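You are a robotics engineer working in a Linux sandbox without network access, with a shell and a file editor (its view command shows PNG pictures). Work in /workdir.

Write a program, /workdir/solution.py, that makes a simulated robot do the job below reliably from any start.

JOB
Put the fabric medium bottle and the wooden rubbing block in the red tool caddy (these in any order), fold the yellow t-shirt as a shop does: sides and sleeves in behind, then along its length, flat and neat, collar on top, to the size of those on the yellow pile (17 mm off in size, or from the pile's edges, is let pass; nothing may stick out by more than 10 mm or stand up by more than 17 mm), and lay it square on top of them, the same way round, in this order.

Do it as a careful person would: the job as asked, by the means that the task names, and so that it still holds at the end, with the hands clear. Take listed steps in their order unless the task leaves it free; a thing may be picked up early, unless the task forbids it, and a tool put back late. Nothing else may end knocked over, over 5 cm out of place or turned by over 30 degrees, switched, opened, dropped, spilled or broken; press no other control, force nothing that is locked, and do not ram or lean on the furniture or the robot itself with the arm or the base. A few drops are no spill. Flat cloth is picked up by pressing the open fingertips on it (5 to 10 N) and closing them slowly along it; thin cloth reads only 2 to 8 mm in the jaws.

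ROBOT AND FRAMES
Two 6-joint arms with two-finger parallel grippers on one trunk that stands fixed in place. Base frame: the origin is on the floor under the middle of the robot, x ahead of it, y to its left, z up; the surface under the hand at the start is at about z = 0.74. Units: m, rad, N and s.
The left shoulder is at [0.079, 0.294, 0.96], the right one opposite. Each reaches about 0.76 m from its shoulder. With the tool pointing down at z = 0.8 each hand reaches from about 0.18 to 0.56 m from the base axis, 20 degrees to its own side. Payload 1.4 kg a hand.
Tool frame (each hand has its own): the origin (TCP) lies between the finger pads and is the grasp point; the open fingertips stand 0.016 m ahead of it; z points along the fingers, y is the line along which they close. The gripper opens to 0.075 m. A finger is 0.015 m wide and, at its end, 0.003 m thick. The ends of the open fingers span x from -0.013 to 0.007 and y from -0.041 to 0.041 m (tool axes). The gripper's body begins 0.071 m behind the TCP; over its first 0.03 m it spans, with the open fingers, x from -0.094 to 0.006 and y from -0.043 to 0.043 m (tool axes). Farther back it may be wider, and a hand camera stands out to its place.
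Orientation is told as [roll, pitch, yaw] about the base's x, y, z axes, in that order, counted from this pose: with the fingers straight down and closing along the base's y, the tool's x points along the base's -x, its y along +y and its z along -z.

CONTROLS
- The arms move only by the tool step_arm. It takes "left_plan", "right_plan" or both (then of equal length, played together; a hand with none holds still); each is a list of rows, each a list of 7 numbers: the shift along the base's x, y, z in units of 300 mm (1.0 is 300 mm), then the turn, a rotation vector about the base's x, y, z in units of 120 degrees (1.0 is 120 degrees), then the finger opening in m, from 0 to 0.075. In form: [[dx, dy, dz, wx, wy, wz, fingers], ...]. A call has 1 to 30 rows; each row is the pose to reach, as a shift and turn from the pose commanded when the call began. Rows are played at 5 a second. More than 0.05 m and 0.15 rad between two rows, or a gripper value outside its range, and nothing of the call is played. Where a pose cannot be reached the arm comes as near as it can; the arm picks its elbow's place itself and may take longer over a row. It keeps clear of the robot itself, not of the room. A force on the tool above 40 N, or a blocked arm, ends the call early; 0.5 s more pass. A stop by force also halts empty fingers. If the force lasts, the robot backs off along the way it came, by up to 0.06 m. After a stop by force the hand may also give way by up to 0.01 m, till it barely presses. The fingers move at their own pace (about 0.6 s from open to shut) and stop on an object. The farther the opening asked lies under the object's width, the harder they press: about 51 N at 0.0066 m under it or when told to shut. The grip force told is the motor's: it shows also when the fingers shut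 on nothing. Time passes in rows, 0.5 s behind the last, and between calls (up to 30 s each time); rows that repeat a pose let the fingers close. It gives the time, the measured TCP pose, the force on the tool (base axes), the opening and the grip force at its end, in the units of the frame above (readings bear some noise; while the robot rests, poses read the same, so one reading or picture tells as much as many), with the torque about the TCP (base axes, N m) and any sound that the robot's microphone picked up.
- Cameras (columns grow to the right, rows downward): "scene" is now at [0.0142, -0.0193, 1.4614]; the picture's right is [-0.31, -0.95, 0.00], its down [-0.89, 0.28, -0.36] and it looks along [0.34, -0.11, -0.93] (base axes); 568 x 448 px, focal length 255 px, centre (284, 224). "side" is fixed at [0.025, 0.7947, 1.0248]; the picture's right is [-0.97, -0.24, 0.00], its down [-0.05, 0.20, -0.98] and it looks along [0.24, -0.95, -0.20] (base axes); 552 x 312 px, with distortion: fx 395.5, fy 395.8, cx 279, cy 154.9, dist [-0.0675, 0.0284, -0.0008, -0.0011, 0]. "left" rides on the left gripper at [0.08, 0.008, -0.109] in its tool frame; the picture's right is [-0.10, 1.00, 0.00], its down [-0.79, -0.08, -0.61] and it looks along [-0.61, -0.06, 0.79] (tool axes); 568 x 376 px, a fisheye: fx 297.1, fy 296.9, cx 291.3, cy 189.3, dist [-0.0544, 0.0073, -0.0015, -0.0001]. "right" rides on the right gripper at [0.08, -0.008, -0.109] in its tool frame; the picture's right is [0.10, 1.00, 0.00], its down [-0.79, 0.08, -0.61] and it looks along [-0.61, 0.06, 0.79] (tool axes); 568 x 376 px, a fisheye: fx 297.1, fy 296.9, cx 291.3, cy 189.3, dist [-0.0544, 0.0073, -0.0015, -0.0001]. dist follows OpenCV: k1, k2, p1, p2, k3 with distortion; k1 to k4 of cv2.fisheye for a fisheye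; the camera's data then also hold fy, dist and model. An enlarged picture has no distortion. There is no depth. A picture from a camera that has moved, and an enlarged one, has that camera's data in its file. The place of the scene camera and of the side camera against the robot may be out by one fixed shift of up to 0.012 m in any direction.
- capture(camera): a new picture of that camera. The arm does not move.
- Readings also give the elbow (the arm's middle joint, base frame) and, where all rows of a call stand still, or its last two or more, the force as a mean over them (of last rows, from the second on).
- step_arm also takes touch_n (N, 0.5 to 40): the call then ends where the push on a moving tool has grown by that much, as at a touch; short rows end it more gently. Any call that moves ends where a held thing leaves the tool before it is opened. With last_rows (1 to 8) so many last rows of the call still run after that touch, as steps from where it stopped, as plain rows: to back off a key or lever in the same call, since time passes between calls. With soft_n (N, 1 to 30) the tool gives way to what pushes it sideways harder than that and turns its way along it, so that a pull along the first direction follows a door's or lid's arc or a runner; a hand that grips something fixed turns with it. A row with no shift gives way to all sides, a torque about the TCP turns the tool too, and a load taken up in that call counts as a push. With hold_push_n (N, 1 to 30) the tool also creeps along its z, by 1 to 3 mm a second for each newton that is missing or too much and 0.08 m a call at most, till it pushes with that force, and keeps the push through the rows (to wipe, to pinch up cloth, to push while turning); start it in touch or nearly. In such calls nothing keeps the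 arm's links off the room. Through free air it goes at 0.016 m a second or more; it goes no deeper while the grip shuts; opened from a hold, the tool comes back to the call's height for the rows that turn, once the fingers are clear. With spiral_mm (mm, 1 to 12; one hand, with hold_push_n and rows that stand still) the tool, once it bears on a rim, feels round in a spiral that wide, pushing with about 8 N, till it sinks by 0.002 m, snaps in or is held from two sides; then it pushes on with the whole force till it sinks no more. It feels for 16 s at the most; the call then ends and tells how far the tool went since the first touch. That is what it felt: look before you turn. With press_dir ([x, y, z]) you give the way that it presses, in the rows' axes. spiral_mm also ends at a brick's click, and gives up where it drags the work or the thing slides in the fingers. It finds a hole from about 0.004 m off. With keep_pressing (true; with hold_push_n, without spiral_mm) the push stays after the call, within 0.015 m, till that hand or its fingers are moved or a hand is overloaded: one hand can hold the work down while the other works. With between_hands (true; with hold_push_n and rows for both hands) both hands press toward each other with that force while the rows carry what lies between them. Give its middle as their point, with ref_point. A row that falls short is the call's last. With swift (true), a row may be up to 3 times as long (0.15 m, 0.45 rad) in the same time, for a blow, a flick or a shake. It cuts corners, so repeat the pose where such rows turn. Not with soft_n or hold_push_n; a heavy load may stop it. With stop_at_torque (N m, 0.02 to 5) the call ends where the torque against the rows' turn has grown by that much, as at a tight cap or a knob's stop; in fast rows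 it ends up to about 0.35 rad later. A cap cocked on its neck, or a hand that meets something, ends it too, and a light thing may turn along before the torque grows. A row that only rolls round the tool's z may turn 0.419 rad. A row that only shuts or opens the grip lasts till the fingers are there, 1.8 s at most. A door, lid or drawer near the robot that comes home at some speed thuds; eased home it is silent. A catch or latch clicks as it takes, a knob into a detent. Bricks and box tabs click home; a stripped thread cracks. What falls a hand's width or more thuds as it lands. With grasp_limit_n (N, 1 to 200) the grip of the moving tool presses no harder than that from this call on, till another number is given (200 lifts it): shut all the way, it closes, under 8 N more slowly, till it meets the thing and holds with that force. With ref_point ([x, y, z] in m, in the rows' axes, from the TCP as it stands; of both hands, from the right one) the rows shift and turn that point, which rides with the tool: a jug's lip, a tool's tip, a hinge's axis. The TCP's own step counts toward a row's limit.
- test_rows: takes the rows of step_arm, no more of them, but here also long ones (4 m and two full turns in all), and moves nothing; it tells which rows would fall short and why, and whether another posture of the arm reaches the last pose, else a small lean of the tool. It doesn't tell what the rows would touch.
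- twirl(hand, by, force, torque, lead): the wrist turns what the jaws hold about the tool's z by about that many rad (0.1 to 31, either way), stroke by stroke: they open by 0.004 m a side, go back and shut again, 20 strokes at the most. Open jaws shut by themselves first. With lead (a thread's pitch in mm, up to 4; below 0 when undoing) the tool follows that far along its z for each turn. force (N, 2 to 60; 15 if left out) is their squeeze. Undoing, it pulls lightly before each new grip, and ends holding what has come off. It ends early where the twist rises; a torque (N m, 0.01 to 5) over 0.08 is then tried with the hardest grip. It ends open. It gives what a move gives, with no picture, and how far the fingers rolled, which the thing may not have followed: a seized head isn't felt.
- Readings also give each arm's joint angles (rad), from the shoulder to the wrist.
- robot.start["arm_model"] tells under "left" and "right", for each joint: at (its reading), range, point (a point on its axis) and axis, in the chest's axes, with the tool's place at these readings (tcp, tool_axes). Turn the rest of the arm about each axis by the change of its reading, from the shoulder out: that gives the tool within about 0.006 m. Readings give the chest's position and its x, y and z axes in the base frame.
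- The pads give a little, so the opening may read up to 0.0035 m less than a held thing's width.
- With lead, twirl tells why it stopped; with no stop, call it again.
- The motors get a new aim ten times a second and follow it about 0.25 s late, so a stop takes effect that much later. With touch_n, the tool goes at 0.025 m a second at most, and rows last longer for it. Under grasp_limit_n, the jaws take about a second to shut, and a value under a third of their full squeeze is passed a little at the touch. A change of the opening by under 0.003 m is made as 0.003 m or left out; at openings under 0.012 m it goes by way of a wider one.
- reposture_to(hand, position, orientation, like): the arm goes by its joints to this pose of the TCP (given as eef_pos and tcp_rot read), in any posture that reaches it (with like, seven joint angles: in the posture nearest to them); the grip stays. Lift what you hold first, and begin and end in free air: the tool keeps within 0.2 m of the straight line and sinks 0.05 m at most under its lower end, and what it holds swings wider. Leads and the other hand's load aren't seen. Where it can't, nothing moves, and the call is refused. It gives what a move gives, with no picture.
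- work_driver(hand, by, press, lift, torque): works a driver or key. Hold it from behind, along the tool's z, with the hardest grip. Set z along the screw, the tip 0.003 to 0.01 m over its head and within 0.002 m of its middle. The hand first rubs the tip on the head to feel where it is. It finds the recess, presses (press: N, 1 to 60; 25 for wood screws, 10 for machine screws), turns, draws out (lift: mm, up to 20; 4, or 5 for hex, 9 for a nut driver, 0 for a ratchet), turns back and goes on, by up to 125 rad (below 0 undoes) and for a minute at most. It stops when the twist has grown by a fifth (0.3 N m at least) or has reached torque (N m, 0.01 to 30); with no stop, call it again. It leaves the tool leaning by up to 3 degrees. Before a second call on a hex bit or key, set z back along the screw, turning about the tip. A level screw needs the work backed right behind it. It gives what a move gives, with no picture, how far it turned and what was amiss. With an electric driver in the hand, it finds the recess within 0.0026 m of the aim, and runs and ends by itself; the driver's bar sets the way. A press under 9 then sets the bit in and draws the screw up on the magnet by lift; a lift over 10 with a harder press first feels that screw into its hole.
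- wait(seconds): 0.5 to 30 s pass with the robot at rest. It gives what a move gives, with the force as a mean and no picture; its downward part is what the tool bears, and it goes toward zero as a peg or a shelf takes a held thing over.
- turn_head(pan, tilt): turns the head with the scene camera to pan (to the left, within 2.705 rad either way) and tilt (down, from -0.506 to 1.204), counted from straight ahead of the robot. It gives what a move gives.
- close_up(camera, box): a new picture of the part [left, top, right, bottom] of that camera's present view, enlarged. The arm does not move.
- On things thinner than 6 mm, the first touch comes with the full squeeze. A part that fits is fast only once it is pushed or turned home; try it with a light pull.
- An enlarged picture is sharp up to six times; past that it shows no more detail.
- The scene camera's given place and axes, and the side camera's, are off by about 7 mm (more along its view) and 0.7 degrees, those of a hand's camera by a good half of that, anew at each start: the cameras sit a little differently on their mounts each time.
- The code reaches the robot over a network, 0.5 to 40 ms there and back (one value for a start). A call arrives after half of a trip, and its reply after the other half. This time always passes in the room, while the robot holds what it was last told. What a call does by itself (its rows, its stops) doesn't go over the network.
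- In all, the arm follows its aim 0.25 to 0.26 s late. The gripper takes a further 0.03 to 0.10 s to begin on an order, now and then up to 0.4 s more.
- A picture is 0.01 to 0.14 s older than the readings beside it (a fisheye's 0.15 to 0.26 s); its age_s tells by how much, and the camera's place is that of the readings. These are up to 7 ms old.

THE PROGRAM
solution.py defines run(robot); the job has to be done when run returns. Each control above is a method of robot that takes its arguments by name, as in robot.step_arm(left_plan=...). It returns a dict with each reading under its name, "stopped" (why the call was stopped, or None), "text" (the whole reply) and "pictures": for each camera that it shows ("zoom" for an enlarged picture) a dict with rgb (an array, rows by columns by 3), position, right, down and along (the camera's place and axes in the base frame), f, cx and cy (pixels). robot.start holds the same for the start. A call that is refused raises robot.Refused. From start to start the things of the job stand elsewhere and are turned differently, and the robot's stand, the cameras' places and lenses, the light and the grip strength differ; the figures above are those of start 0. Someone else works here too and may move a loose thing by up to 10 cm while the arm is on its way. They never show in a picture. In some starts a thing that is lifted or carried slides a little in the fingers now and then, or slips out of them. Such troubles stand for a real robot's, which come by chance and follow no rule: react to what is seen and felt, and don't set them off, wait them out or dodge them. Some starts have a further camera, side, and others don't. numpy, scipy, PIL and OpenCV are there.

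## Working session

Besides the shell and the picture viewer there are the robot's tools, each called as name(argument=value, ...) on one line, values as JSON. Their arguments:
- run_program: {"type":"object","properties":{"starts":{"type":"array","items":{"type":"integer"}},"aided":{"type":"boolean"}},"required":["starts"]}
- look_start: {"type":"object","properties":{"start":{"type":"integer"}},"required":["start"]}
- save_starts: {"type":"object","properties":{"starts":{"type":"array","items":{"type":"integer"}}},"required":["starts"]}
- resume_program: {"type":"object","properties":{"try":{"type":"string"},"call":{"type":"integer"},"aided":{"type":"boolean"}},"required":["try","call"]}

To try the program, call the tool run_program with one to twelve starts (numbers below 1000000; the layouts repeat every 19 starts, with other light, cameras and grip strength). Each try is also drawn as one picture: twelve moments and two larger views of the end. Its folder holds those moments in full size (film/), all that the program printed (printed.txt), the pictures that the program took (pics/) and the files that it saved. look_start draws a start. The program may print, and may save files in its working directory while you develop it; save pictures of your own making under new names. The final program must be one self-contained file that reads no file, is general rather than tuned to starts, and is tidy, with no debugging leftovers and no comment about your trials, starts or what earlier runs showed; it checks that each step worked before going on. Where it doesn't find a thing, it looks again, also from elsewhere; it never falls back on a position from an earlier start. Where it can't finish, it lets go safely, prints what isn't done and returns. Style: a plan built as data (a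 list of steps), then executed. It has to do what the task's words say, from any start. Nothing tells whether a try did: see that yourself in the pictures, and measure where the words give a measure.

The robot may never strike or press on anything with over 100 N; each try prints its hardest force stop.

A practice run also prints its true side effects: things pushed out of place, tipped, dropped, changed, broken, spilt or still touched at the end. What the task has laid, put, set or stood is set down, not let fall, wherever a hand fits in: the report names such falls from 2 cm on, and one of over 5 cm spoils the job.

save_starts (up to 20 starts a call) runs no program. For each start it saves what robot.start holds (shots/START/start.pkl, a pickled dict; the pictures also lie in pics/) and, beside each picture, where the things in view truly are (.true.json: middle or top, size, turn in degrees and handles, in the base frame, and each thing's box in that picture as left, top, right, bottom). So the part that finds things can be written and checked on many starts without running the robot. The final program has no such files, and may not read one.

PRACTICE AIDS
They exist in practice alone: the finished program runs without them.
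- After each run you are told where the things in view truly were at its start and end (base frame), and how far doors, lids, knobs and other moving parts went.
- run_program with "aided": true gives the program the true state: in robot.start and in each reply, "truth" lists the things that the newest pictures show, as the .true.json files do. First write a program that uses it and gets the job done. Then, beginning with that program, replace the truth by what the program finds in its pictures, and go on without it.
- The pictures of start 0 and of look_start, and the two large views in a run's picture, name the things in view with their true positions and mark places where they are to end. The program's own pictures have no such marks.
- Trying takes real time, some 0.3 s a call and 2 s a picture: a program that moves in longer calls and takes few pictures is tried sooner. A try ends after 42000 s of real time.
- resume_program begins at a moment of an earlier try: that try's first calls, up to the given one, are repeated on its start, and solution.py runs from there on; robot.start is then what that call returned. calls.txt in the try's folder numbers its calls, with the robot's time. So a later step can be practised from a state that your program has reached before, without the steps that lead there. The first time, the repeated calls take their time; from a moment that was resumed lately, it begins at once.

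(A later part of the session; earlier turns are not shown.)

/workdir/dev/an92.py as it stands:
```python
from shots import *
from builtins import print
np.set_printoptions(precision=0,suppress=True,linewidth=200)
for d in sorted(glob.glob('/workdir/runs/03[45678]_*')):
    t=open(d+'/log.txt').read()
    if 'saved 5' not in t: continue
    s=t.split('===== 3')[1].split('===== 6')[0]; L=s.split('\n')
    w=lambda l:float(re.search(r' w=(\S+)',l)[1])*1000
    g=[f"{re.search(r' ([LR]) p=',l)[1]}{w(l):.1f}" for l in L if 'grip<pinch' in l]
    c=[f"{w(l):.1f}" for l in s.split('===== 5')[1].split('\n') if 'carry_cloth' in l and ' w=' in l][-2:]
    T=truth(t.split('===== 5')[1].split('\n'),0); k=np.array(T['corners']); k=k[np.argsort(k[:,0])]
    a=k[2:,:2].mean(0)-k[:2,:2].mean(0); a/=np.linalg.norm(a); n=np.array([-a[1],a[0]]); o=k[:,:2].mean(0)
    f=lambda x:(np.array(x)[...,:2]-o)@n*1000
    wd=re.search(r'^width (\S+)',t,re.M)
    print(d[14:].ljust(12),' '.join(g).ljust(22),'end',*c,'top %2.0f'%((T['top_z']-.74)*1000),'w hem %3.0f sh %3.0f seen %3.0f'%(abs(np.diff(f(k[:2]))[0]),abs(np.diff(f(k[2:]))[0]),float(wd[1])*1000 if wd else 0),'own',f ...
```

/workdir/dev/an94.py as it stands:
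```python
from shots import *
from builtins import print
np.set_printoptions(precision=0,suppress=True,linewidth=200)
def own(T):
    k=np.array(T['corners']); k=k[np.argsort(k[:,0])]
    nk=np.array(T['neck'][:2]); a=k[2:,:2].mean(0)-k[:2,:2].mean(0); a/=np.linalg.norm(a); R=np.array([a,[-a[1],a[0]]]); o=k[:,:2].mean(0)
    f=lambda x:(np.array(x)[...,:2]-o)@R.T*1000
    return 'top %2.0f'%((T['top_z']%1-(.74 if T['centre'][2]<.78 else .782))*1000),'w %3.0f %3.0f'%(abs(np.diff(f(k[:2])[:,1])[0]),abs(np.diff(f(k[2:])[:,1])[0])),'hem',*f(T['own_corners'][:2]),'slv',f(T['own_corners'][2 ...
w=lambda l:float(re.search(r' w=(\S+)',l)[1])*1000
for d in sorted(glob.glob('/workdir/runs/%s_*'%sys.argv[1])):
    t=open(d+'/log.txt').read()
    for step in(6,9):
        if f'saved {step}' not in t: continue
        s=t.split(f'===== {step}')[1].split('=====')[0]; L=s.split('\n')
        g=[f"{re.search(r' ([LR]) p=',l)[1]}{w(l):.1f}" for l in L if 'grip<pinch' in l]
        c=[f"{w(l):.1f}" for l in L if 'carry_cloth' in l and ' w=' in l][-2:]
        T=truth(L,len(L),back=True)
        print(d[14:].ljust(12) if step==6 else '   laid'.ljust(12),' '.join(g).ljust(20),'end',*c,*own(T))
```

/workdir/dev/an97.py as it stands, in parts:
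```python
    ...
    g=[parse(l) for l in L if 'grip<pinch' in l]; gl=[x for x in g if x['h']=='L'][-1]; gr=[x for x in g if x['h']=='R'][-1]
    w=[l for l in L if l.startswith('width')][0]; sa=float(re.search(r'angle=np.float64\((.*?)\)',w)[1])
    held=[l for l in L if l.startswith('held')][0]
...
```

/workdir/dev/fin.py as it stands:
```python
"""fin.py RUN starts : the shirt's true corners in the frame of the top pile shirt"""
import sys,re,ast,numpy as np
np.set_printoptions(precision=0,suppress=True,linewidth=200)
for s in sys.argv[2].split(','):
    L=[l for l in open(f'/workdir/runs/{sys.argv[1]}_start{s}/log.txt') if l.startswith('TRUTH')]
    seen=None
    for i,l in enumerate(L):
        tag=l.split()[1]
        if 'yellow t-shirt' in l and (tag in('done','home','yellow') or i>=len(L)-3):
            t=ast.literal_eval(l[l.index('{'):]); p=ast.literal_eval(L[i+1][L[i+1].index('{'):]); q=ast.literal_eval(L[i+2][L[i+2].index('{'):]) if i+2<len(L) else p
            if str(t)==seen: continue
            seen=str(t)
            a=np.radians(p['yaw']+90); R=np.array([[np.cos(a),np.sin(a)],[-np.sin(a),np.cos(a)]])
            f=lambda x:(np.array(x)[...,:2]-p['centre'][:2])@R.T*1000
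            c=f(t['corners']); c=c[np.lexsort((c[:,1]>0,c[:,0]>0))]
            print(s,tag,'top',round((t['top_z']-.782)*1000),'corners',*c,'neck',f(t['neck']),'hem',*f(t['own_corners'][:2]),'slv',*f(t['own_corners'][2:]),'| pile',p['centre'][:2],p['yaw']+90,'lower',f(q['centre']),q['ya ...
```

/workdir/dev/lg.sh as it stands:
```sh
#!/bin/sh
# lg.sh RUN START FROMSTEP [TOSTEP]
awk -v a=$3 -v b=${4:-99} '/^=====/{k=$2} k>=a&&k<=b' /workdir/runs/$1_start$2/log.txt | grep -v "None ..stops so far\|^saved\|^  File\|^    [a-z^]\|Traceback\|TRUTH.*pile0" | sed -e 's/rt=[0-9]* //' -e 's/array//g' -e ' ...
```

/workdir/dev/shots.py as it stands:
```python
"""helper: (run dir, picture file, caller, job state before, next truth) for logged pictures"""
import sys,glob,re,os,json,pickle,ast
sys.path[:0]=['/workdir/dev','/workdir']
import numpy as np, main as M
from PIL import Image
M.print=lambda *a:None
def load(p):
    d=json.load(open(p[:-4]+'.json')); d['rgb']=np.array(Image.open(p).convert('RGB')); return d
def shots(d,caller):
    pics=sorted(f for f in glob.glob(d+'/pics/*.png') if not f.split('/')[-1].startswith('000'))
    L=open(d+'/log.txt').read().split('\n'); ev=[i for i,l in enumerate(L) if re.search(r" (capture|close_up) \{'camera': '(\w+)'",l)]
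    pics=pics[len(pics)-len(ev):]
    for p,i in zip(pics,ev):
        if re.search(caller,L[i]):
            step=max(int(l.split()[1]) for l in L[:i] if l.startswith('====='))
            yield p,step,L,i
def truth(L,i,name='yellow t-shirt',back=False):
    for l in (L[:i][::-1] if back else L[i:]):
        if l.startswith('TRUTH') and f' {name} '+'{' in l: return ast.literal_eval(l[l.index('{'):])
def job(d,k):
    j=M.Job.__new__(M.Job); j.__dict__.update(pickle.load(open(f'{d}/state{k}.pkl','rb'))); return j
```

View /workdir/dev/t.png

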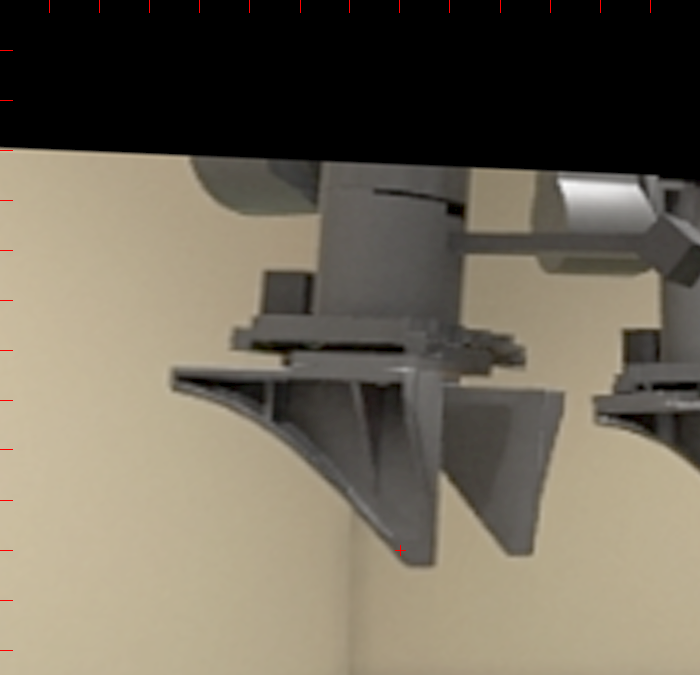

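```bash
cd /workdir && for s in 52 55 61 47; do echo "--- $s"; W=170 dev/lg.sh 039 $s 7 7 | grep  'press_along\|measure_packet' | grep -v touch_down | sed 's/np.float64//g; s/ w=.*//' | awk 'NR==1||/measure_packet/||1' | tail -n 14 | cut -c1-150; done
```

```text
--- 52
#188 t=220.8 press_along<slide n=3 L p=[ 0.5592 -0.0882 0.7585] e=[ -1 -16 6] lean=[-88 36 11] F=[-1.6, 0.1, 8.5]
#188 t=220.8 press_along<slide n=3 R p=[ 0.5661 -0.1809 0.7568] e=[1 9 6] lean=[82 38 -1] F=[-8.6, 1.7, 7.7]
#189 t=221.6 press_along<slide n=1 L p=[ 0.57 -0.0882 0.7596] e=[ 4 -18 6] lean=[-88 36 13] F=[-10.2, 4.6, 7.6]
#189 t=221.6 press_along<slide n=1 R p=[ 0.5661 -0.181 0.7569] e=[ 2 10 6] lean=[82 38 -1] F=[-6.8, 1.8, 7.9]
#190 t=223.1 press_along<slide n=5 L p=[ 0.5742 -0.0941 0.7851] e=[ 4 -6 -9] lean=[-88 33 13] F=[8.1, -5.6, -2.3]
#190 t=223.1 press_along<slide n=5 R p=[ 0.5697 -0.1774 0.7851] e=[ 4 4 -6] lean=[82 37 -2] F=[2.6, -0.1, -3.7]
 > measure_packet (Frame(origin=([ 0.7201, -0.1499]), angle=-6.05171838101411), (0.2273))
#204 t=241.1 press_along<slide n=1 L p=[ 0.5773 -0.0886 0.7611] e=[15 -8 6] lean=[-88 34 15] F=[6.4, -4.5, 3.6]
#204 t=241.1 press_along<slide n=1 R p=[ 0.5656 -0.1806 0.7567] e=[-1 4 6] lean=[82 37 1] F=[-10.0, -0.4, 7.0]
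#205 t=241.9 press_along<slide n=1 L p=[ 0.571 -0.0861 0.7606] e=[ 17 -10 6] lean=[-88 35 16] F=[10.6, -6.8, 1.8]
#205 t=241.9 press_along<slide n=1 R p=[ 0.5655 -0.181 0.7566] e=[0 4 6] lean=[82 37 1] F=[-2.8, 0.2, 7.6]
#206 t=243.5 press_along<slide n=5 L p=[ 0.5753 -0.0877 0.7879] e=[ 4 -2 -7] lean=[-88 33 13] F=[8.9, -6.4, -2.5]
#206 t=243.5 press_along<slide n=5 R p=[ 0.5659 -0.1798 0.7871] e=[ 0 1 -4] lean=[82 36 0] F=[1.7, 0.3, -3.8]
 > measure_packet (Frame(origin=([ 0.7244, -0.1552]), angle=-7.723859184502354), (0.228))
--- 55
#148 t=180.8 press_along<slide n=3 R p=[ 0.3866 -0.1698 0.7568] e=[-2 4 6] lean=[82 37 -2] F=[-4.5, -1.2, 8.5]
#149 t=182.2 press_along<slide n=3 L p=[ 0.4496 -0.0646 0.754 ] e=[ 8 -16 6] lean=[-82 38 -1] F=[-6.0, 2.5, 6.9]
#149 t=182.2 press_along<slide n=3 R p=[ 0.4324 -0.1615 0.7576] e=[-1 4 6] lean=[82 37 -2] F=[-5.6, -1.8, 7.4]
#150 t=183.3 press_along<slide n=3 L p=[ 0.4819 -0.0536 0.7539] e=[ 5 -15 6] lean=[-82 40 -1] F=[-7.5, 1.6, 8.7]
#150 t=183.3 press_along<slide n=3 R p=[ 0.4754 -0.1516 0.7578] e=[0 5 6] lean=[82 37 -2] F=[-7.4, -1.4, 8.1]
#151 t=184.5 press_along<slide n=3 L p=[ 0.5206 -0.0407 0.7545] e=[ 1 -10 6] lean=[-83 47 -2] F=[-8.5, 2.0, 8.4]
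#151 t=184.5 press_along<slide n=3 R p=[ 0.5193 -0.1434 0.7579] e=[0 4 6] lean=[82 38 -2] F=[-6.4, -0.8, 6.5]
#152 t=185.6 press_along<slide n=3 L p=[ 0.5701 -0.0341 0.7526] e=[ 6 -8 6] lean=[-82 46 -1] F=[-9.2, 2.7, 5.4]
#152 t=185.6 press_along<slide n=3 R p=[ 0.5645 -0.1335 0.7587] e=[2 5 6] lean=[82 38 -2] F=[-7.4, -2.4, 6.6]
#153 t=186.4 press_along<slide n=1 L p=[ 0.5707 -0.038 0.7546] e=[ 11 -10 6] lean=[-83 47 0] F=[7.5, -2.7, 5.5]
#153 t=186.4 press_along<slide n=1 R p=[ 0.5638 -0.1335 0.7576] e=[3 5 6] lean=[82 38 -2] F=[5.6, -0.7, 7.6]
#154 t=188.0 press_along<slide n=5 L p=[ 0.5702 -0.0388 0.7756] e=[ -1 -1 -13] lean=[-83 45 -2] F=[0.1, -0.5, -3.7]
#154 t=188.0 press_along<slide n=5 R p=[ 0.5642 -0.1308 0.7871] e=[ 0 3 -4] lean=[82 37 -2] F=[0.7, -0.4, -3.6]
 > measure_packet (Frame(origin=([ 0.7227, -0.1054]), angle=-6.090192459910904), (0.2305))
--- 61
#168 t=197.5 press_along<slide n=3 L p=[ 0.5294 -0.0455 0.7555] e=[ 5 -12 6] lean=[-82 47 4] F=[-6.9, 2.3, 7.6]
#168 t=197.5 press_along<slide n=3 R p=[ 0.5249 -0.1436 0.7537] e=[1 5 6] lean=[82 38 1] F=[-7.0, -1.3, 6.9]
#169 t=198.7 press_along<slide n=3 L p=[ 0.5663 -0.0348 0.7553] e=[ 7 -12 6] lean=[-82 47 4] F=[-8.0, 1.7, 7.1]
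#169 t=198.7 press_along<slide n=3 R p=[ 0.5667 -0.1325 0.7542] e=[2 6 6] lean=[82 38 1] F=[-9.0, -1.9, 7.7]
#170 t=200.2 press_along<slide n=4 L p=[ 0.5663 -0.0354 0.7778] e=[ 0 -1 -12] lean=[-82 44 3] F=[5.8, -1.4, -3.7]
#170 t=200.2 press_along<slide n=4 R p=[ 0.5671 -0.1309 0.7847] e=[ 0 2 -3] lean=[82 36 1] F=[1.1, -0.5, -3.2]
 > measure_packet (Frame(origin=([ 0.7291, -0.1092]), angle=-7.213298486670162), (0.2365))
#184 t=217.7 press_along<slide n=1 L p=[ 0.5748 -0.0388 0.7561] e=[11 -8 6] lean=[-82 46 5] F=[8.7, -3.8, 3.3]
#184 t=217.7 press_along<slide n=1 R p=[ 0.568 -0.1314 0.7538] e=[1 3 6] lean=[82 37 2] F=[-11.6, -1.5, 7.7]
#185 t=218.4 press_along<slide n=1 L p=[ 0.567 -0.0348 0.7553] e=[ 13 -10 6] lean=[-82 47 6] F=[8.1, -4.4, 3.4]
#185 t=218.4 press_along<slide n=1 R p=[ 0.568 -0.1315 0.7537] e=[1 4 6] lean=[82 37 2] F=[-10.5, -2.1, 7.6]
#186 t=220.0 press_along<slide n=5 L p=[ 0.5662 -0.0363 0.7809] e=[-1 -1 -8] lean=[-82 44 3] F=[-0.1, 0.6, -3.8]
#186 t=220.0 press_along<slide n=5 R p=[ 0.5718 -0.1289 0.7829] e=[ 4 3 -5] lean=[82 37 2] F=[-0.6, -0.5, -3.5]
 > measure_packet (Frame(origin=([ 0.7377, -0.1106]), angle=-6.942108214462335), (0.2381))
--- 47
 > measure_packet (Frame(origin=([ 0.5191, -0.1515]), angle=-12.057664304460607), (0.2399))
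#173 t=205.5 press_along<slide n=3 L p=[ 0.4084 -0.067 0.7542] e=[ 1 -8 6] lean=[-76 38 -3] F=[-6.4, 3.2, 5.0]
#173 t=205.5 press_along<slide n=3 R p=[ 0.3899 -0.1568 0.7533] e=[0 5 6] lean=[82 37 2] F=[-5.5, 0.2, 7.0]
#174 t=206.6 press_along<slide n=3 L p=[ 0.4498 -0.058 0.7534] e=[ 4 -12 6] lean=[-76 37 -2] F=[-6.1, 1.9, 7.3]
#174 t=206.6 press_along<slide n=3 R p=[ 0.433 -0.1521 0.7534] e=[-1 6 6] lean=[82 37 2] F=[-5.4, 1.1, 8.0]
#175 t=207.8 press_along<slide n=3 L p=[ 0.4858 -0.0479 0.7531] e=[ 3 -12 6] lean=[-76 37 -2] F=[-6.9, 2.7, 8.1]
#175 t=207.8 press_along<slide n=3 R p=[ 0.4783 -0.1463 0.7541] e=[-1 6 6] lean=[82 38 2] F=[-7.1, 1.6, 6.3]
#176 t=208.9 press_along<slide n=3 L p=[ 0.5251 -0.0414 0.7531] e=[ 3 -13 6] lean=[-76 37 -2] F=[-8.3, 1.7, 7.5]
#176 t=208.9 press_along<slide n=3 R p=[ 0.5223 -0.1396 0.7541] e=[0 6 6] lean=[82 38 2] F=[-8.1, -0.3, 7.4]
#177 t=210.0 press_along<slide n=3 L p=[ 0.5657 -0.0336 0.7534] e=[ 5 -13 6] lean=[-76 37 -2] F=[-8.4, 1.4, 7.5]
#177 t=210.0 press_along<slide n=3 R p=[ 0.5655 -0.1321 0.7548] e=[0 7 6] lean=[82 38 2] F=[-10.1, -0.3, 8.1]
#178 t=211.4 press_along<slide n=4 L p=[ 0.5675 -0.0373 0.7782] e=[ 2 -4 -9] lean=[-76 35 -2] F=[0.7, 0.6, -3.5]
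#178 t=211.4 press_along<slide n=4 R p=[ 0.5652 -0.1293 0.7834] e=[ 0 3 -5] lean=[82 37 2] F=[1.2, 0.2, -3.7]
 > measure_packet (Frame(origin=([ 0.7303, -0.1028]), angle=-5.174071713315877), (0.2403))
```

```bash
cd /workdir/dev && python3 an97.py 2>&1 | tail -30 | cut -c1-200; python3 an92.py 2>&1 | tail -14 | cut -c1-220
```

```text
035_start10   strip seen  -5.8 true  -5.7 | Lskew   -2 p 40 r  3 w 4.8 Fz  8.4 | Rskew   -6 r -3 w 3.9 Fz  8.1 | du  0.0 end yaw -99 79 dx -11 | top  10.8 foldline  10.7 SKEW  -0.1
035_start12   strip seen  -6.1 true  -7.1 | Lskew   -2 p 40 r  2 w 7.1 Fz  7.5 | Rskew   -6 r -2 w 3.9 Fz  9.1 | du  1.7 end yaw -99 79 dx  -2 | top   4.8 foldline  12.2 SKEW   7.4
035_start18   strip seen  -2.7 true  -2.9 | Lskew   -5 p 40 r  3 w 7.2 Fz  7.1 | Rskew   -9 r -4 w 7.2 Fz  8.9 | du  0.7 end yaw -99 79 dx -15 | top   6.6 foldline  10.1 SKEW   3.5
035_start2    strip seen  -6.2 true  -6.1 | Lskew   10 p 33 r -1 w 5.5 Fz  8.3 | Rskew   -6 r -3 w 4.8 Fz  7.8 | du  0.4 end yaw -99 79 dx  -5 | top   4.2 foldline   7.1 SKEW   2.9
035_start4    strip seen  -6.2 true  -5.9 | Lskew    9 p 46 r  3 w 7.0 Fz  8.8 | Rskew   -6 r  1 w 4.6 Fz  8.1 | du -0.9 end yaw -99 79 dx -17 | top  -1.3 foldline  12.9 SKEW  14.1
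036_start10   strip seen  -5.0 true  -5.2 | Lskew   -3 p 40 r  4 w 5.1 Fz  8.2 | Rskew   -7 r -3 w 3.6 Fz  8.7 | du -1.0 end yaw -99 79 dx  13 | top   4.8 foldline   6.9 SKEW   2.1
036_start28   strip seen  -5.5 true  -5.1 | Lskew    8 p 46 r -2 w 7.0 Fz  7.4 | Rskew   -7 r  3 w 6.1 Fz  8.5 | du -1.4 end yaw -99 79 dx  17 | top  -1.8 foldline  -2.3 SKEW  -0.5
036_start4    strip seen  -5.2 true  -5.1 | Lskew    2 p 44 r  2 w 6.5 Fz  7.6 | Rskew   -7 r  3 w 3.6 Fz  8.0 | du  2.7 end yaw -99 78 dx  15 | top  -3.5 foldline   4.8 SKEW   8.3
036_start40   strip seen  -7.6 true  -7.1 | Lskew   -0 p 33 r -1 w 5.8 Fz  6.9 | Rskew   -4 r -2 w 6.4 Fz  7.7 | du -1.9 end yaw -99 79 dx  15 | top   0.4 foldline   4.9 SKEW   4.5
036_start7    strip seen  -5.1 true  -4.3 | Lskew   -3 p 42 r  5 w 6.1 Fz  8.5 | Rskew   -7 r  2 w 4.4 Fz  8.2 | du  0.6 end yaw -99 79 dx  14 | top  -2.1 foldline   1.9 SKEW   4.0
037_start12   strip seen  -5.7 true  -4.8 | Lskew   -3 p 40 r  2 w 7.1 Fz  8.0 | Rskew   -6 r -2 w 6.6 Fz  7.5 | du  2.4 end yaw -99 79 dx  12 | top   3.0 foldline  -0.2 SKEW  -3.1
037_start14   strip seen  -4.6 true  -3.9 | Lskew   -4 p 34 r -4 w 4.7 Fz  9.3 | Rskew   -7 r  1 w 6.5 Fz  7.8 | du  5.5 end yaw -99 79 dx  17 | top   3.7 foldline   7.1 SKEW   3.4
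037_start17   strip seen  -3.7 true  -4.0 | Lskew   -4 p 40 r -3 w 5.6 Fz  8.0 | Rskew   -8 r -2 w 6.8 Fz  9.5 | du -0.3 end yaw -99 79 dx  14 | top   1.0 foldline   1.9 SKEW   0.9
037_start4    strip seen  -6.3 true  -6.0 | Lskew    4 p 46 r  4 w 8.4 Fz  8.7 | Rskew   -6 r  2 w 4.4 Fz  8.0 | du  2.3 end yaw -99 79 dx  16 | top  -1.6 foldline   1.5 SKEW   3.1
037_start40   strip seen  -6.6 true  -5.0 | Lskew   -1 p 34 r -1 w 4.6 Fz  8.6 | Rskew   -5 r -3 w 6.2 Fz  8.6 | du -0.5 end yaw -99 79 dx  20 | top  -6.5 foldline   0.1 SKEW   6.6
037_start9    strip seen  -4.2 true  -4.4 | Lskew    1 p 44 r  0 w 7.2 Fz  8.9 | Rskew   -8 r  3 w 4.8 Fz  7.8 | du -0.3 end yaw -99 79 dx  13 | top  -2.7 foldline  -2.4 SKEW   0.3
038_start12   strip seen  -4.4 true  -3.3 | Lskew   -5 p 40 r  2 w 7.8 Fz  8.1 | Rskew   -8 r -1 w 6.5 Fz  8.3 | du -0.7 end yaw -99 79 dx  13 | top  -1.9 foldline   4.2 SKEW   6.1
038_start14   strip seen  -5.9 true  -4.7 | Lskew    4 p 34 r -3 w 4.7 Fz  8.3 | Rskew   -6 r  1 w 6.5 Fz  8.1 | du -1.9 end yaw -99 79 dx  14 | top   1.3 foldline  -1.0 SKEW  -2.2
038_start17   strip seen  -5.8 true  -6.4 | Lskew   -3 p 40 r -4 w 7.2 Fz  7.5 | Rskew   -6 r -1 w 5.4 Fz  7.8 | du -1.2 end yaw -98 79 dx  22 | top  -0.0 foldline   1.9 SKEW   2.0
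038_start4    strip seen  -4.3 true  -4.7 | Lskew    1 p 44 r  2 w 7.0 Fz  9.2 | Rskew   -8 r  3 w 3.4 Fz  8.1 | du  2.8 end yaw -99 79 dx  16 | top  -5.4 foldline   3.8 SKEW   9.1
038_start40   strip seen  -7.7 true  -7.9 | Lskew   12 p 34 r -2 w 3.6 Fz  8.5 | Rskew   -4 r -4 w 7.6 Fz  9.5 | du -1.2 end yaw -99 79 dx  17 | top   0.3 foldline   3.8 SKEW   3.4
038_start9    strip seen  -5.1 true  -4.2 | Lskew    2 p 42 r -1 w 8.0 Fz  8.5 | Rskew   -7 r  2 w 7.2 Fz  8.7 | du  0.2 end yaw -99 79 dx  15 | top  -0.8 foldline   3.3 SKEW   4.1
039_start47   strip seen  -7.9 true  -7.5 | Lskew    9 p 46 r -1 w 6.3 Fz  8.7 | Rskew   -0 r  3 w 6.9 Fz  7.8 | du  0.3 end yaw -97 79 dx  18 | top  -3.7 foldline   3.9 SKEW   7.6
039_start52   strip seen  -6.1 true  -4.6 | Lskew    7 p 34 r -2 w 6.9 Fz  8.4 | Rskew   -2 r  1 w 3.0 Fz  8.4 | du  1.4 end yaw -99 79 dx  14 | top  -1.4 foldline   1.6 SKEW   3.0
039_start55   strip seen  -6.0 true  -6.2 | Lskew    6 p 45 r -2 w 6.6 Fz  8.8 | Rskew   -3 r  0 w 7.0 Fz  7.9 | du  0.9 end yaw -99 79 dx  21 | top  -2.3 foldline  -0.5 SKEW   1.8
039_start57   strip seen  -5.1 true  -5.6 | Lskew    5 p 45 r -1 w 4.8 Fz  8.4 | Rskew   -4 r -3 w 6.1 Fz  8.5 | du  4.6 end yaw -99 79 dx  14 | top  -0.8 foldline   6.8 SKEW   7.6
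039_start59   strip seen  -6.6 true  -6.8 | Lskew    8 p 33 r -1 w 4.7 Fz  7.0 | Rskew   -2 r -3 w 7.1 Fz  7.5 | du  1.4 end yaw -98 79 dx  17 | top  -0.9 foldline   4.3 SKEW   5.2
039_start61   strip seen  -4.8 true  -4.3 | Lskew    6 p 46 r  3 w 6.7 Fz  8.3 | Rskew   -3 r  2 w 6.7 Fz  8.5 | du -0.3 end yaw -97 79 dx  15 | top -10.3 foldline  -4.0 SKEW   6.3
036_start40  L3.4 L4.1 R4.8         end 3.8 4.7 top 23 w hem 175 sh 159 seen 174 own [ 39. -14.  70. -66.] neck   1 0.51 LEANT
036_start7   L3.9 R4.8              end 3.7 4.6 top 24 w hem 178 sh 161 seen 171 own [ 27. -27.  74. -65.] neck  -9 0.5 
037_start12  L3.1 R6.1              end 2.9 4.1 top 21 w hem 192 sh 184 seen 191 own [ 49. -34.  50. -47.] neck  -2 0.56 
037_start14  L3.4 L3.1 R3.4         end 2.8 3.4 top 23 w hem 193 sh 179 seen 182 own [ 44. -38.  66. -50.] neck  -9 0.53 
037_start17  L3.2 R3.4              end 3.0 3.3 top 30 w hem 185 sh 179 seen 181 own [ 55. -22.  71. -27.] neck  -9 0.53 
037_start4   L3.6 R3.8              end 3.4 3.8 top 21 w hem 181 sh 169 seen 175 own [ 33. -17.  70. -64.] neck -13 0.51 
037_start40  L4.2 L5.4 R3.4         end 2.8 3.4 top 26 w hem 198 sh 187 seen 184 own [ 38. -75.  59. -44.] neck -14 0.54 LEANT
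037_start9   L4.2 R3.6              end 4.0 3.6 top 27 w hem 188 sh 163 seen 182 own [ 43. -34.  62. -55.] neck  -6 0.52 
038_start12  L3.2 R4.1              end 3.2 3.9 top 25 w hem 201 sh 172 seen 184 own [ 56. -63.  68. -48.] neck  -6 0.54 
038_start14  L3.7 L2.8 R4.7         end 2.8 4.7 top 28 w hem 195 sh 186 seen 198 own [ 36. -64.  35. -49.] neck  -8 0.57 
038_start17  L4.7 R4.1              end 2.9 4.0 top 20 w hem 193 sh 185 seen 192 own [ 42. -27.  58. -34.] neck  -7 0.56 
038_start4   L3.4 R4.7              end 3.2 4.6 top 25 w hem 169 sh 159 seen 171 own [ 30. -19.  79. -59.] neck  -9 0.5 
038_start40  L4.2 L2.9 R3.4         end 1.8 3.4 top 38 w hem 163 sh 189 seen 184 own [ 18. -23.  40. -48.] neck   3 0.53 LEANT
038_start9   L3.6 R3.4              end 3.2 3.2 top 24 w hem 187 sh 177 seen 180 own [ 43. -24.  67. -54.] neck  -8 0.53 
```

```bash
cd /workdir/dev && cat an92.py; sed -i 's/03\[5-8\]/03[5-9]/' an92.py; python3 an94.py '039' | cut -c1-220; cd ..; python3 dev/fin.py 039 47,52,55,57,59,61 | cut -c1-200
```

```text
from shots import *
from builtins import print
np.set_printoptions(precision=0,suppress=True,linewidth=200)
for d in sorted(glob.glob('/workdir/runs/03[45678]_*')):
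    t=open(d+'/log.txt').read()
    if 'saved 5' not in t: continue
    s=t.split('===== 3')[1].split('===== 6')[0]; L=s.split('\n')
    w=lambda l:float(re.search(r' w=(\S+)',l)[1])*1000
    g=[f"{re.search(r' ([LR]) p=',l)[1]}{w(l):.1f}" for l in L if 'grip<pinch' in l]
    c=[f"{w(l):.1f}" for l in s.split('===== 5')[1].split('\n') if 'carry_cloth' in l and ' w=' in l][-2:]
    T=truth(t.split('===== 5')[1].split('\n'),0); k=np.array(T['corners']); k=k[np.argsort(k[:,0])]
    a=k[2:,:2].mean(0)-k[:2,:2].mean(0); a/=np.linalg.norm(a); n=np.array([-a[1],a[0]]); o=k[:,:2].mean(0)
    f=lambda x:(np.array(x)[...,:2]-o)@n*1000
    wd=re.search(r'^width (\S+)',t,re.M)
    print(d[14:].ljust(12),' '.join(g).ljust(22),'end',*c,'top %2.0f'%((T['top_z']-.74)*1000),'w hem %3.0f sh %3.0f seen %3.0f'%(abs(np.diff(f(k[:2]))[0]),abs(np.diff(f(k[2:]))[0]),float(wd[1])*1000 if wd else 0),'own',f(T['own_corners']),'neck %3.0f'%f(T['neck']),T['lies_open'],'LEANT' if 'leant' in s else '')
039_start47  L6.3 R6.9            end 5.9 6.9 top 41 w 191 170 hem [-29.  75.] [-16. -14.] slv [ 66. -51.]
   laid      L6.3 R5.6            end 6.3 5.3 top 26 w 175 176 hem [58. 91.] [ 87. -14.] slv [ 67. -50.]
039_start52  L6.9 R3.0            end 6.9 3.0 top 45 w 169 182 hem [-41.  44.] [-40. -10.] slv [ 54. -46.]
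   laid      L6.6 R7.3            end 6.6 7.3 top 35 w 152 183 hem [105.  33.] [102. -26.] slv [ 34. -55.]
039_start55  L6.6 R7.0            end 6.6 6.6 top 43 w 188 208 hem [-44.  34.] [-46. -34.] slv [ 22. -27.]
   laid      L7.0 R6.2            end 6.6 6.2 top 30 w 185 223 hem [100.  45.] [100. -32.] slv [ 22. -24.]
039_start57  L4.8 R6.1            end 4.8 3.5 top 39 w 188 186 hem [-42.  52.] [-41. -35.] slv [ 49. -41.]
   laid      L6.1 R5.8            end 5.8 5.8 top 33 w 181 198 hem [83. 86.] [116.  -8.] slv [ 55. -27.]
039_start59  L4.7 R7.1            end 4.7 6.8 top 36 w 182 183 hem [-52.  61.] [-40.  -3.] slv [ 73. -38.]
   laid      L6.5 R6.5            end 6.2 6.5 top 28 w 172 187 hem [71. 81.] [88.  1.] slv [ 69. -37.]
039_start61  L6.7 R6.7            end 6.4 6.7 top 35 w 179 173 hem [-33.  59.] [-20.  -8.] slv [ 67. -48.]
   laid      L5.9 R5.0            end 5.9 5.0 top 30 w 166 185 hem [65. 81.] [90.  8.] slv [ 66. -48.]
47 done top 26 corners [-105.  -87.] [-135.   88.] [106. -84.] [92. 92.] neck [105.  -2.] hem [46. 95.] [ 77. -10.] slv [33. 70.] [ 22. -47.] | pile [0.352, -0.066] -3.0 lower [10.  1.] -2.0
47 home top 26 corners [-105.  -89.] [-137.   86.] [105. -84.] [91. 91.] neck [104.  -3.] hem [40. 96.] [ 75. -11.] slv [31. 69.] [ 22. -49.] | pile [0.506, -0.584] 6.0 lower [13. 37.] 7.0
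52 done top 35 corners [-105.  -73.] [-119.   78.] [105. -79.] [ 92. 103.] neck [95. -7.] hem [97. 44.] [ 96. -14.] slv [54. 44.] [ 25. -47.] | pile [0.359, -0.11] -6.0 lower [10. -3.] -3.0
52 home top 34 corners [-105.  -74.] [-118.   80.] [104. -80.] [ 91. 102.] neck [95. -7.] hem [96. 43.] [ 96. -15.] slv [53. 44.] [ 25. -46.] | pile [0.46, -0.464] 23.0 lower [12.  9.] -1.0
52 home top 34 corners [-104.  -76.] [-119.   78.] [105. -78.] [ 90. 104.] neck [96. -5.] hem [96. 44.] [ 97. -14.] slv [54. 44.] [ 26. -46.] | pile [0.477, -0.672] -6.0 lower [14.  7.] 0.0
55 done top 30 corners [-112.  -92.] [-112.   93.] [  79. -118.] [ 88. 105.] neck [105.  -4.] hem [87. 39.] [ 85. -38.] slv [41. 17.] [ 39. -28.] | pile [0.349, -0.067] -4.0 lower [  9. -14.] -3.0
55 home top 16 corners [-112. -522.] [ -66. -416.] [  94. -587.] [ 117. -450.] neck [  98. -552.] hem [ 101. -498.] [  75. -524.] slv [  50. -513.] [  38. -550.] | pile [0.349, -0.067] -4.0 lower [ -1
55 home top 27 corners [-111. -684.] [-115. -729.] [ 126. -724.] [ 121. -674.] neck [  90. -718.] hem [  96. -716.] [  64. -718.] slv [  45. -720.] [  29. -729.] | pile [0.349, -0.067] -4.0 lower [  2
55 home top 29 corners [-74. 215.] [-60. 156.] [166. 203.] [166. 242.] neck [-40. 225.] hem [-44. 210.] [-13. 221.] slv [  8. 215.] [ 22. 232.] | pile [0.377, -0.569] 173.0 lower [ 32. 121.] -186.0
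57 done top 33 corners [-111.  -77.] [-120.  105.] [  69. -100.] [82. 98.] neck [ 89. -14.] hem [70. 86.] [ 95. -11.] slv [10. 59.] [ 34. -25.] | pile [0.364, -0.096] 0.0 lower [10.  2.] -2.0
57 home top 32 corners [-111.  -77.] [-119.  108.] [ 76. -91.] [ 82. 101.] neck [ 89. -11.] hem [70. 88.] [ 94. -11.] slv [10. 60.] [ 34. -24.] | pile [0.328, -0.507] -2.0 lower [10.  2.] -2.0
59 done top 28 corners [-120.  -80.] [-123.   93.] [103. -93.] [84. 95.] neck [102. -22.] hem [58. 83.] [74.  2.] slv [33. 71.] [ 32. -35.] | pile [0.346, -0.14] 3.0 lower [11.  4.] -3.0
59 home top 28 corners [-118.  -84.] [-122.   94.] [105. -93.] [85. 93.] neck [102. -23.] hem [59. 83.] [74.  0.] slv [34. 69.] [ 33. -36.] | pile [0.428, -0.614] -5.0 lower [ 5. 40.] -5.0
59 home top 28 corners [-119.  -83.] [-121.   95.] [104. -94.] [85. 93.] neck [102. -24.] hem [60. 84.] [75. -1.] slv [35. 70.] [ 33. -36.] | pile [0.422, -0.723] -1.0 lower [ 5. 41.] -6.0
61 done top 30 corners [-101.  -75.] [-119.   92.] [109. -93.] [101.  93.] neck [111.  -3.] hem [65. 83.] [88.  9.] slv [48. 69.] [ 28. -45.] | pile [0.35, -0.063] -4.0 lower [10. -1.] -3.0
61 home top 30 corners [-99. -76.] [-118.   93.] [110. -93.] [101.  94.] neck [113.  -3.] hem [66. 84.] [88. 10.] slv [50. 69.] [ 29. -44.] | pile [0.303, -0.411] -55.0 lower [10.  9.] -1.0
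```

```bash
cd /workdir && grep 'TRUTH done' runs/039_start61/log.txt | cut -c1-1200; cat dev/an95.py | head -40; cd dev && python3 an95.py 039_start47 039_start52 039_start55 039_start57 039_start59 039_start61
```

```text
TRUTH done yellow t-shirt {'centre': [0.344, -0.052, 0.791], 'corners': [[0.244, -0.131, 0.784], [0.452, -0.163, 0.784], [0.457, 0.023, 0.793], [0.238, 0.037, 0.792]], 'top_z': 0.812, 'own_corners': [[0.421, 0.015, 0.79], [0.438, -0.06, 0.791], [0.403, 0.002, 0.789], [0.375, -0.11, 0.795]], 'lies_open': 0.3, 'neck': [0.461, -0.074, 0.782]}
TRUTH done pile {'centre': [0.35, -0.063, 0.771], 'yaw': -94.0, 'tilt': 0}
TRUTH done pile0 {'centre': [0.36, -0.065, 0.75], 'yaw': -97.0, 'tilt': 0}
from shots import *
from main import *
from builtins import print
import cv2
out=[]
for rs in sys.argv[1:]:
    d='/workdir/runs/'+rs; j=job(d,9); best=None
    for p,step,L,i in shots(d,"'scene'"):
        if step==10 and 'see_print' in L[i] or step==9 and L[i-3:i] and any('HOOK done' in l for l in L[i-4:i]): best=(p,L,i); break
    if not best: continue
    p,L,i=best; view=j.scene_view(load(p)); rgb=load(p)['rgb']
    grid=j.pile.at(grid_over((-.15,.15,-.14,.14),.0007))
    im=np.dstack([view.laid(rgb[...,c],grid,.792) for c in range(3)]).astype(np.uint8)
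    for a,b,col in((.1145,.0945,(255,255,255)),):
        cv2.rectangle(im,(int((.14-b)/.0007),int((.15-a)/.0007)),(int((.14+b)/.0007),int((.15+a)/.0007)),col,1)
    im=np.ascontiguousarray(im[::-1,::-1]); cv2.putText(im,rs,(4,14),0,.5,(255,255,255)); out.append(im)
n=5; out+=[out[0]*0]*(-len(out)%n)
Image.fromarray(np.vstack([np.hstack(out[k:k+n]) for k in range(0,len(out),n)])).save('/workdir/dev/t.png')
```

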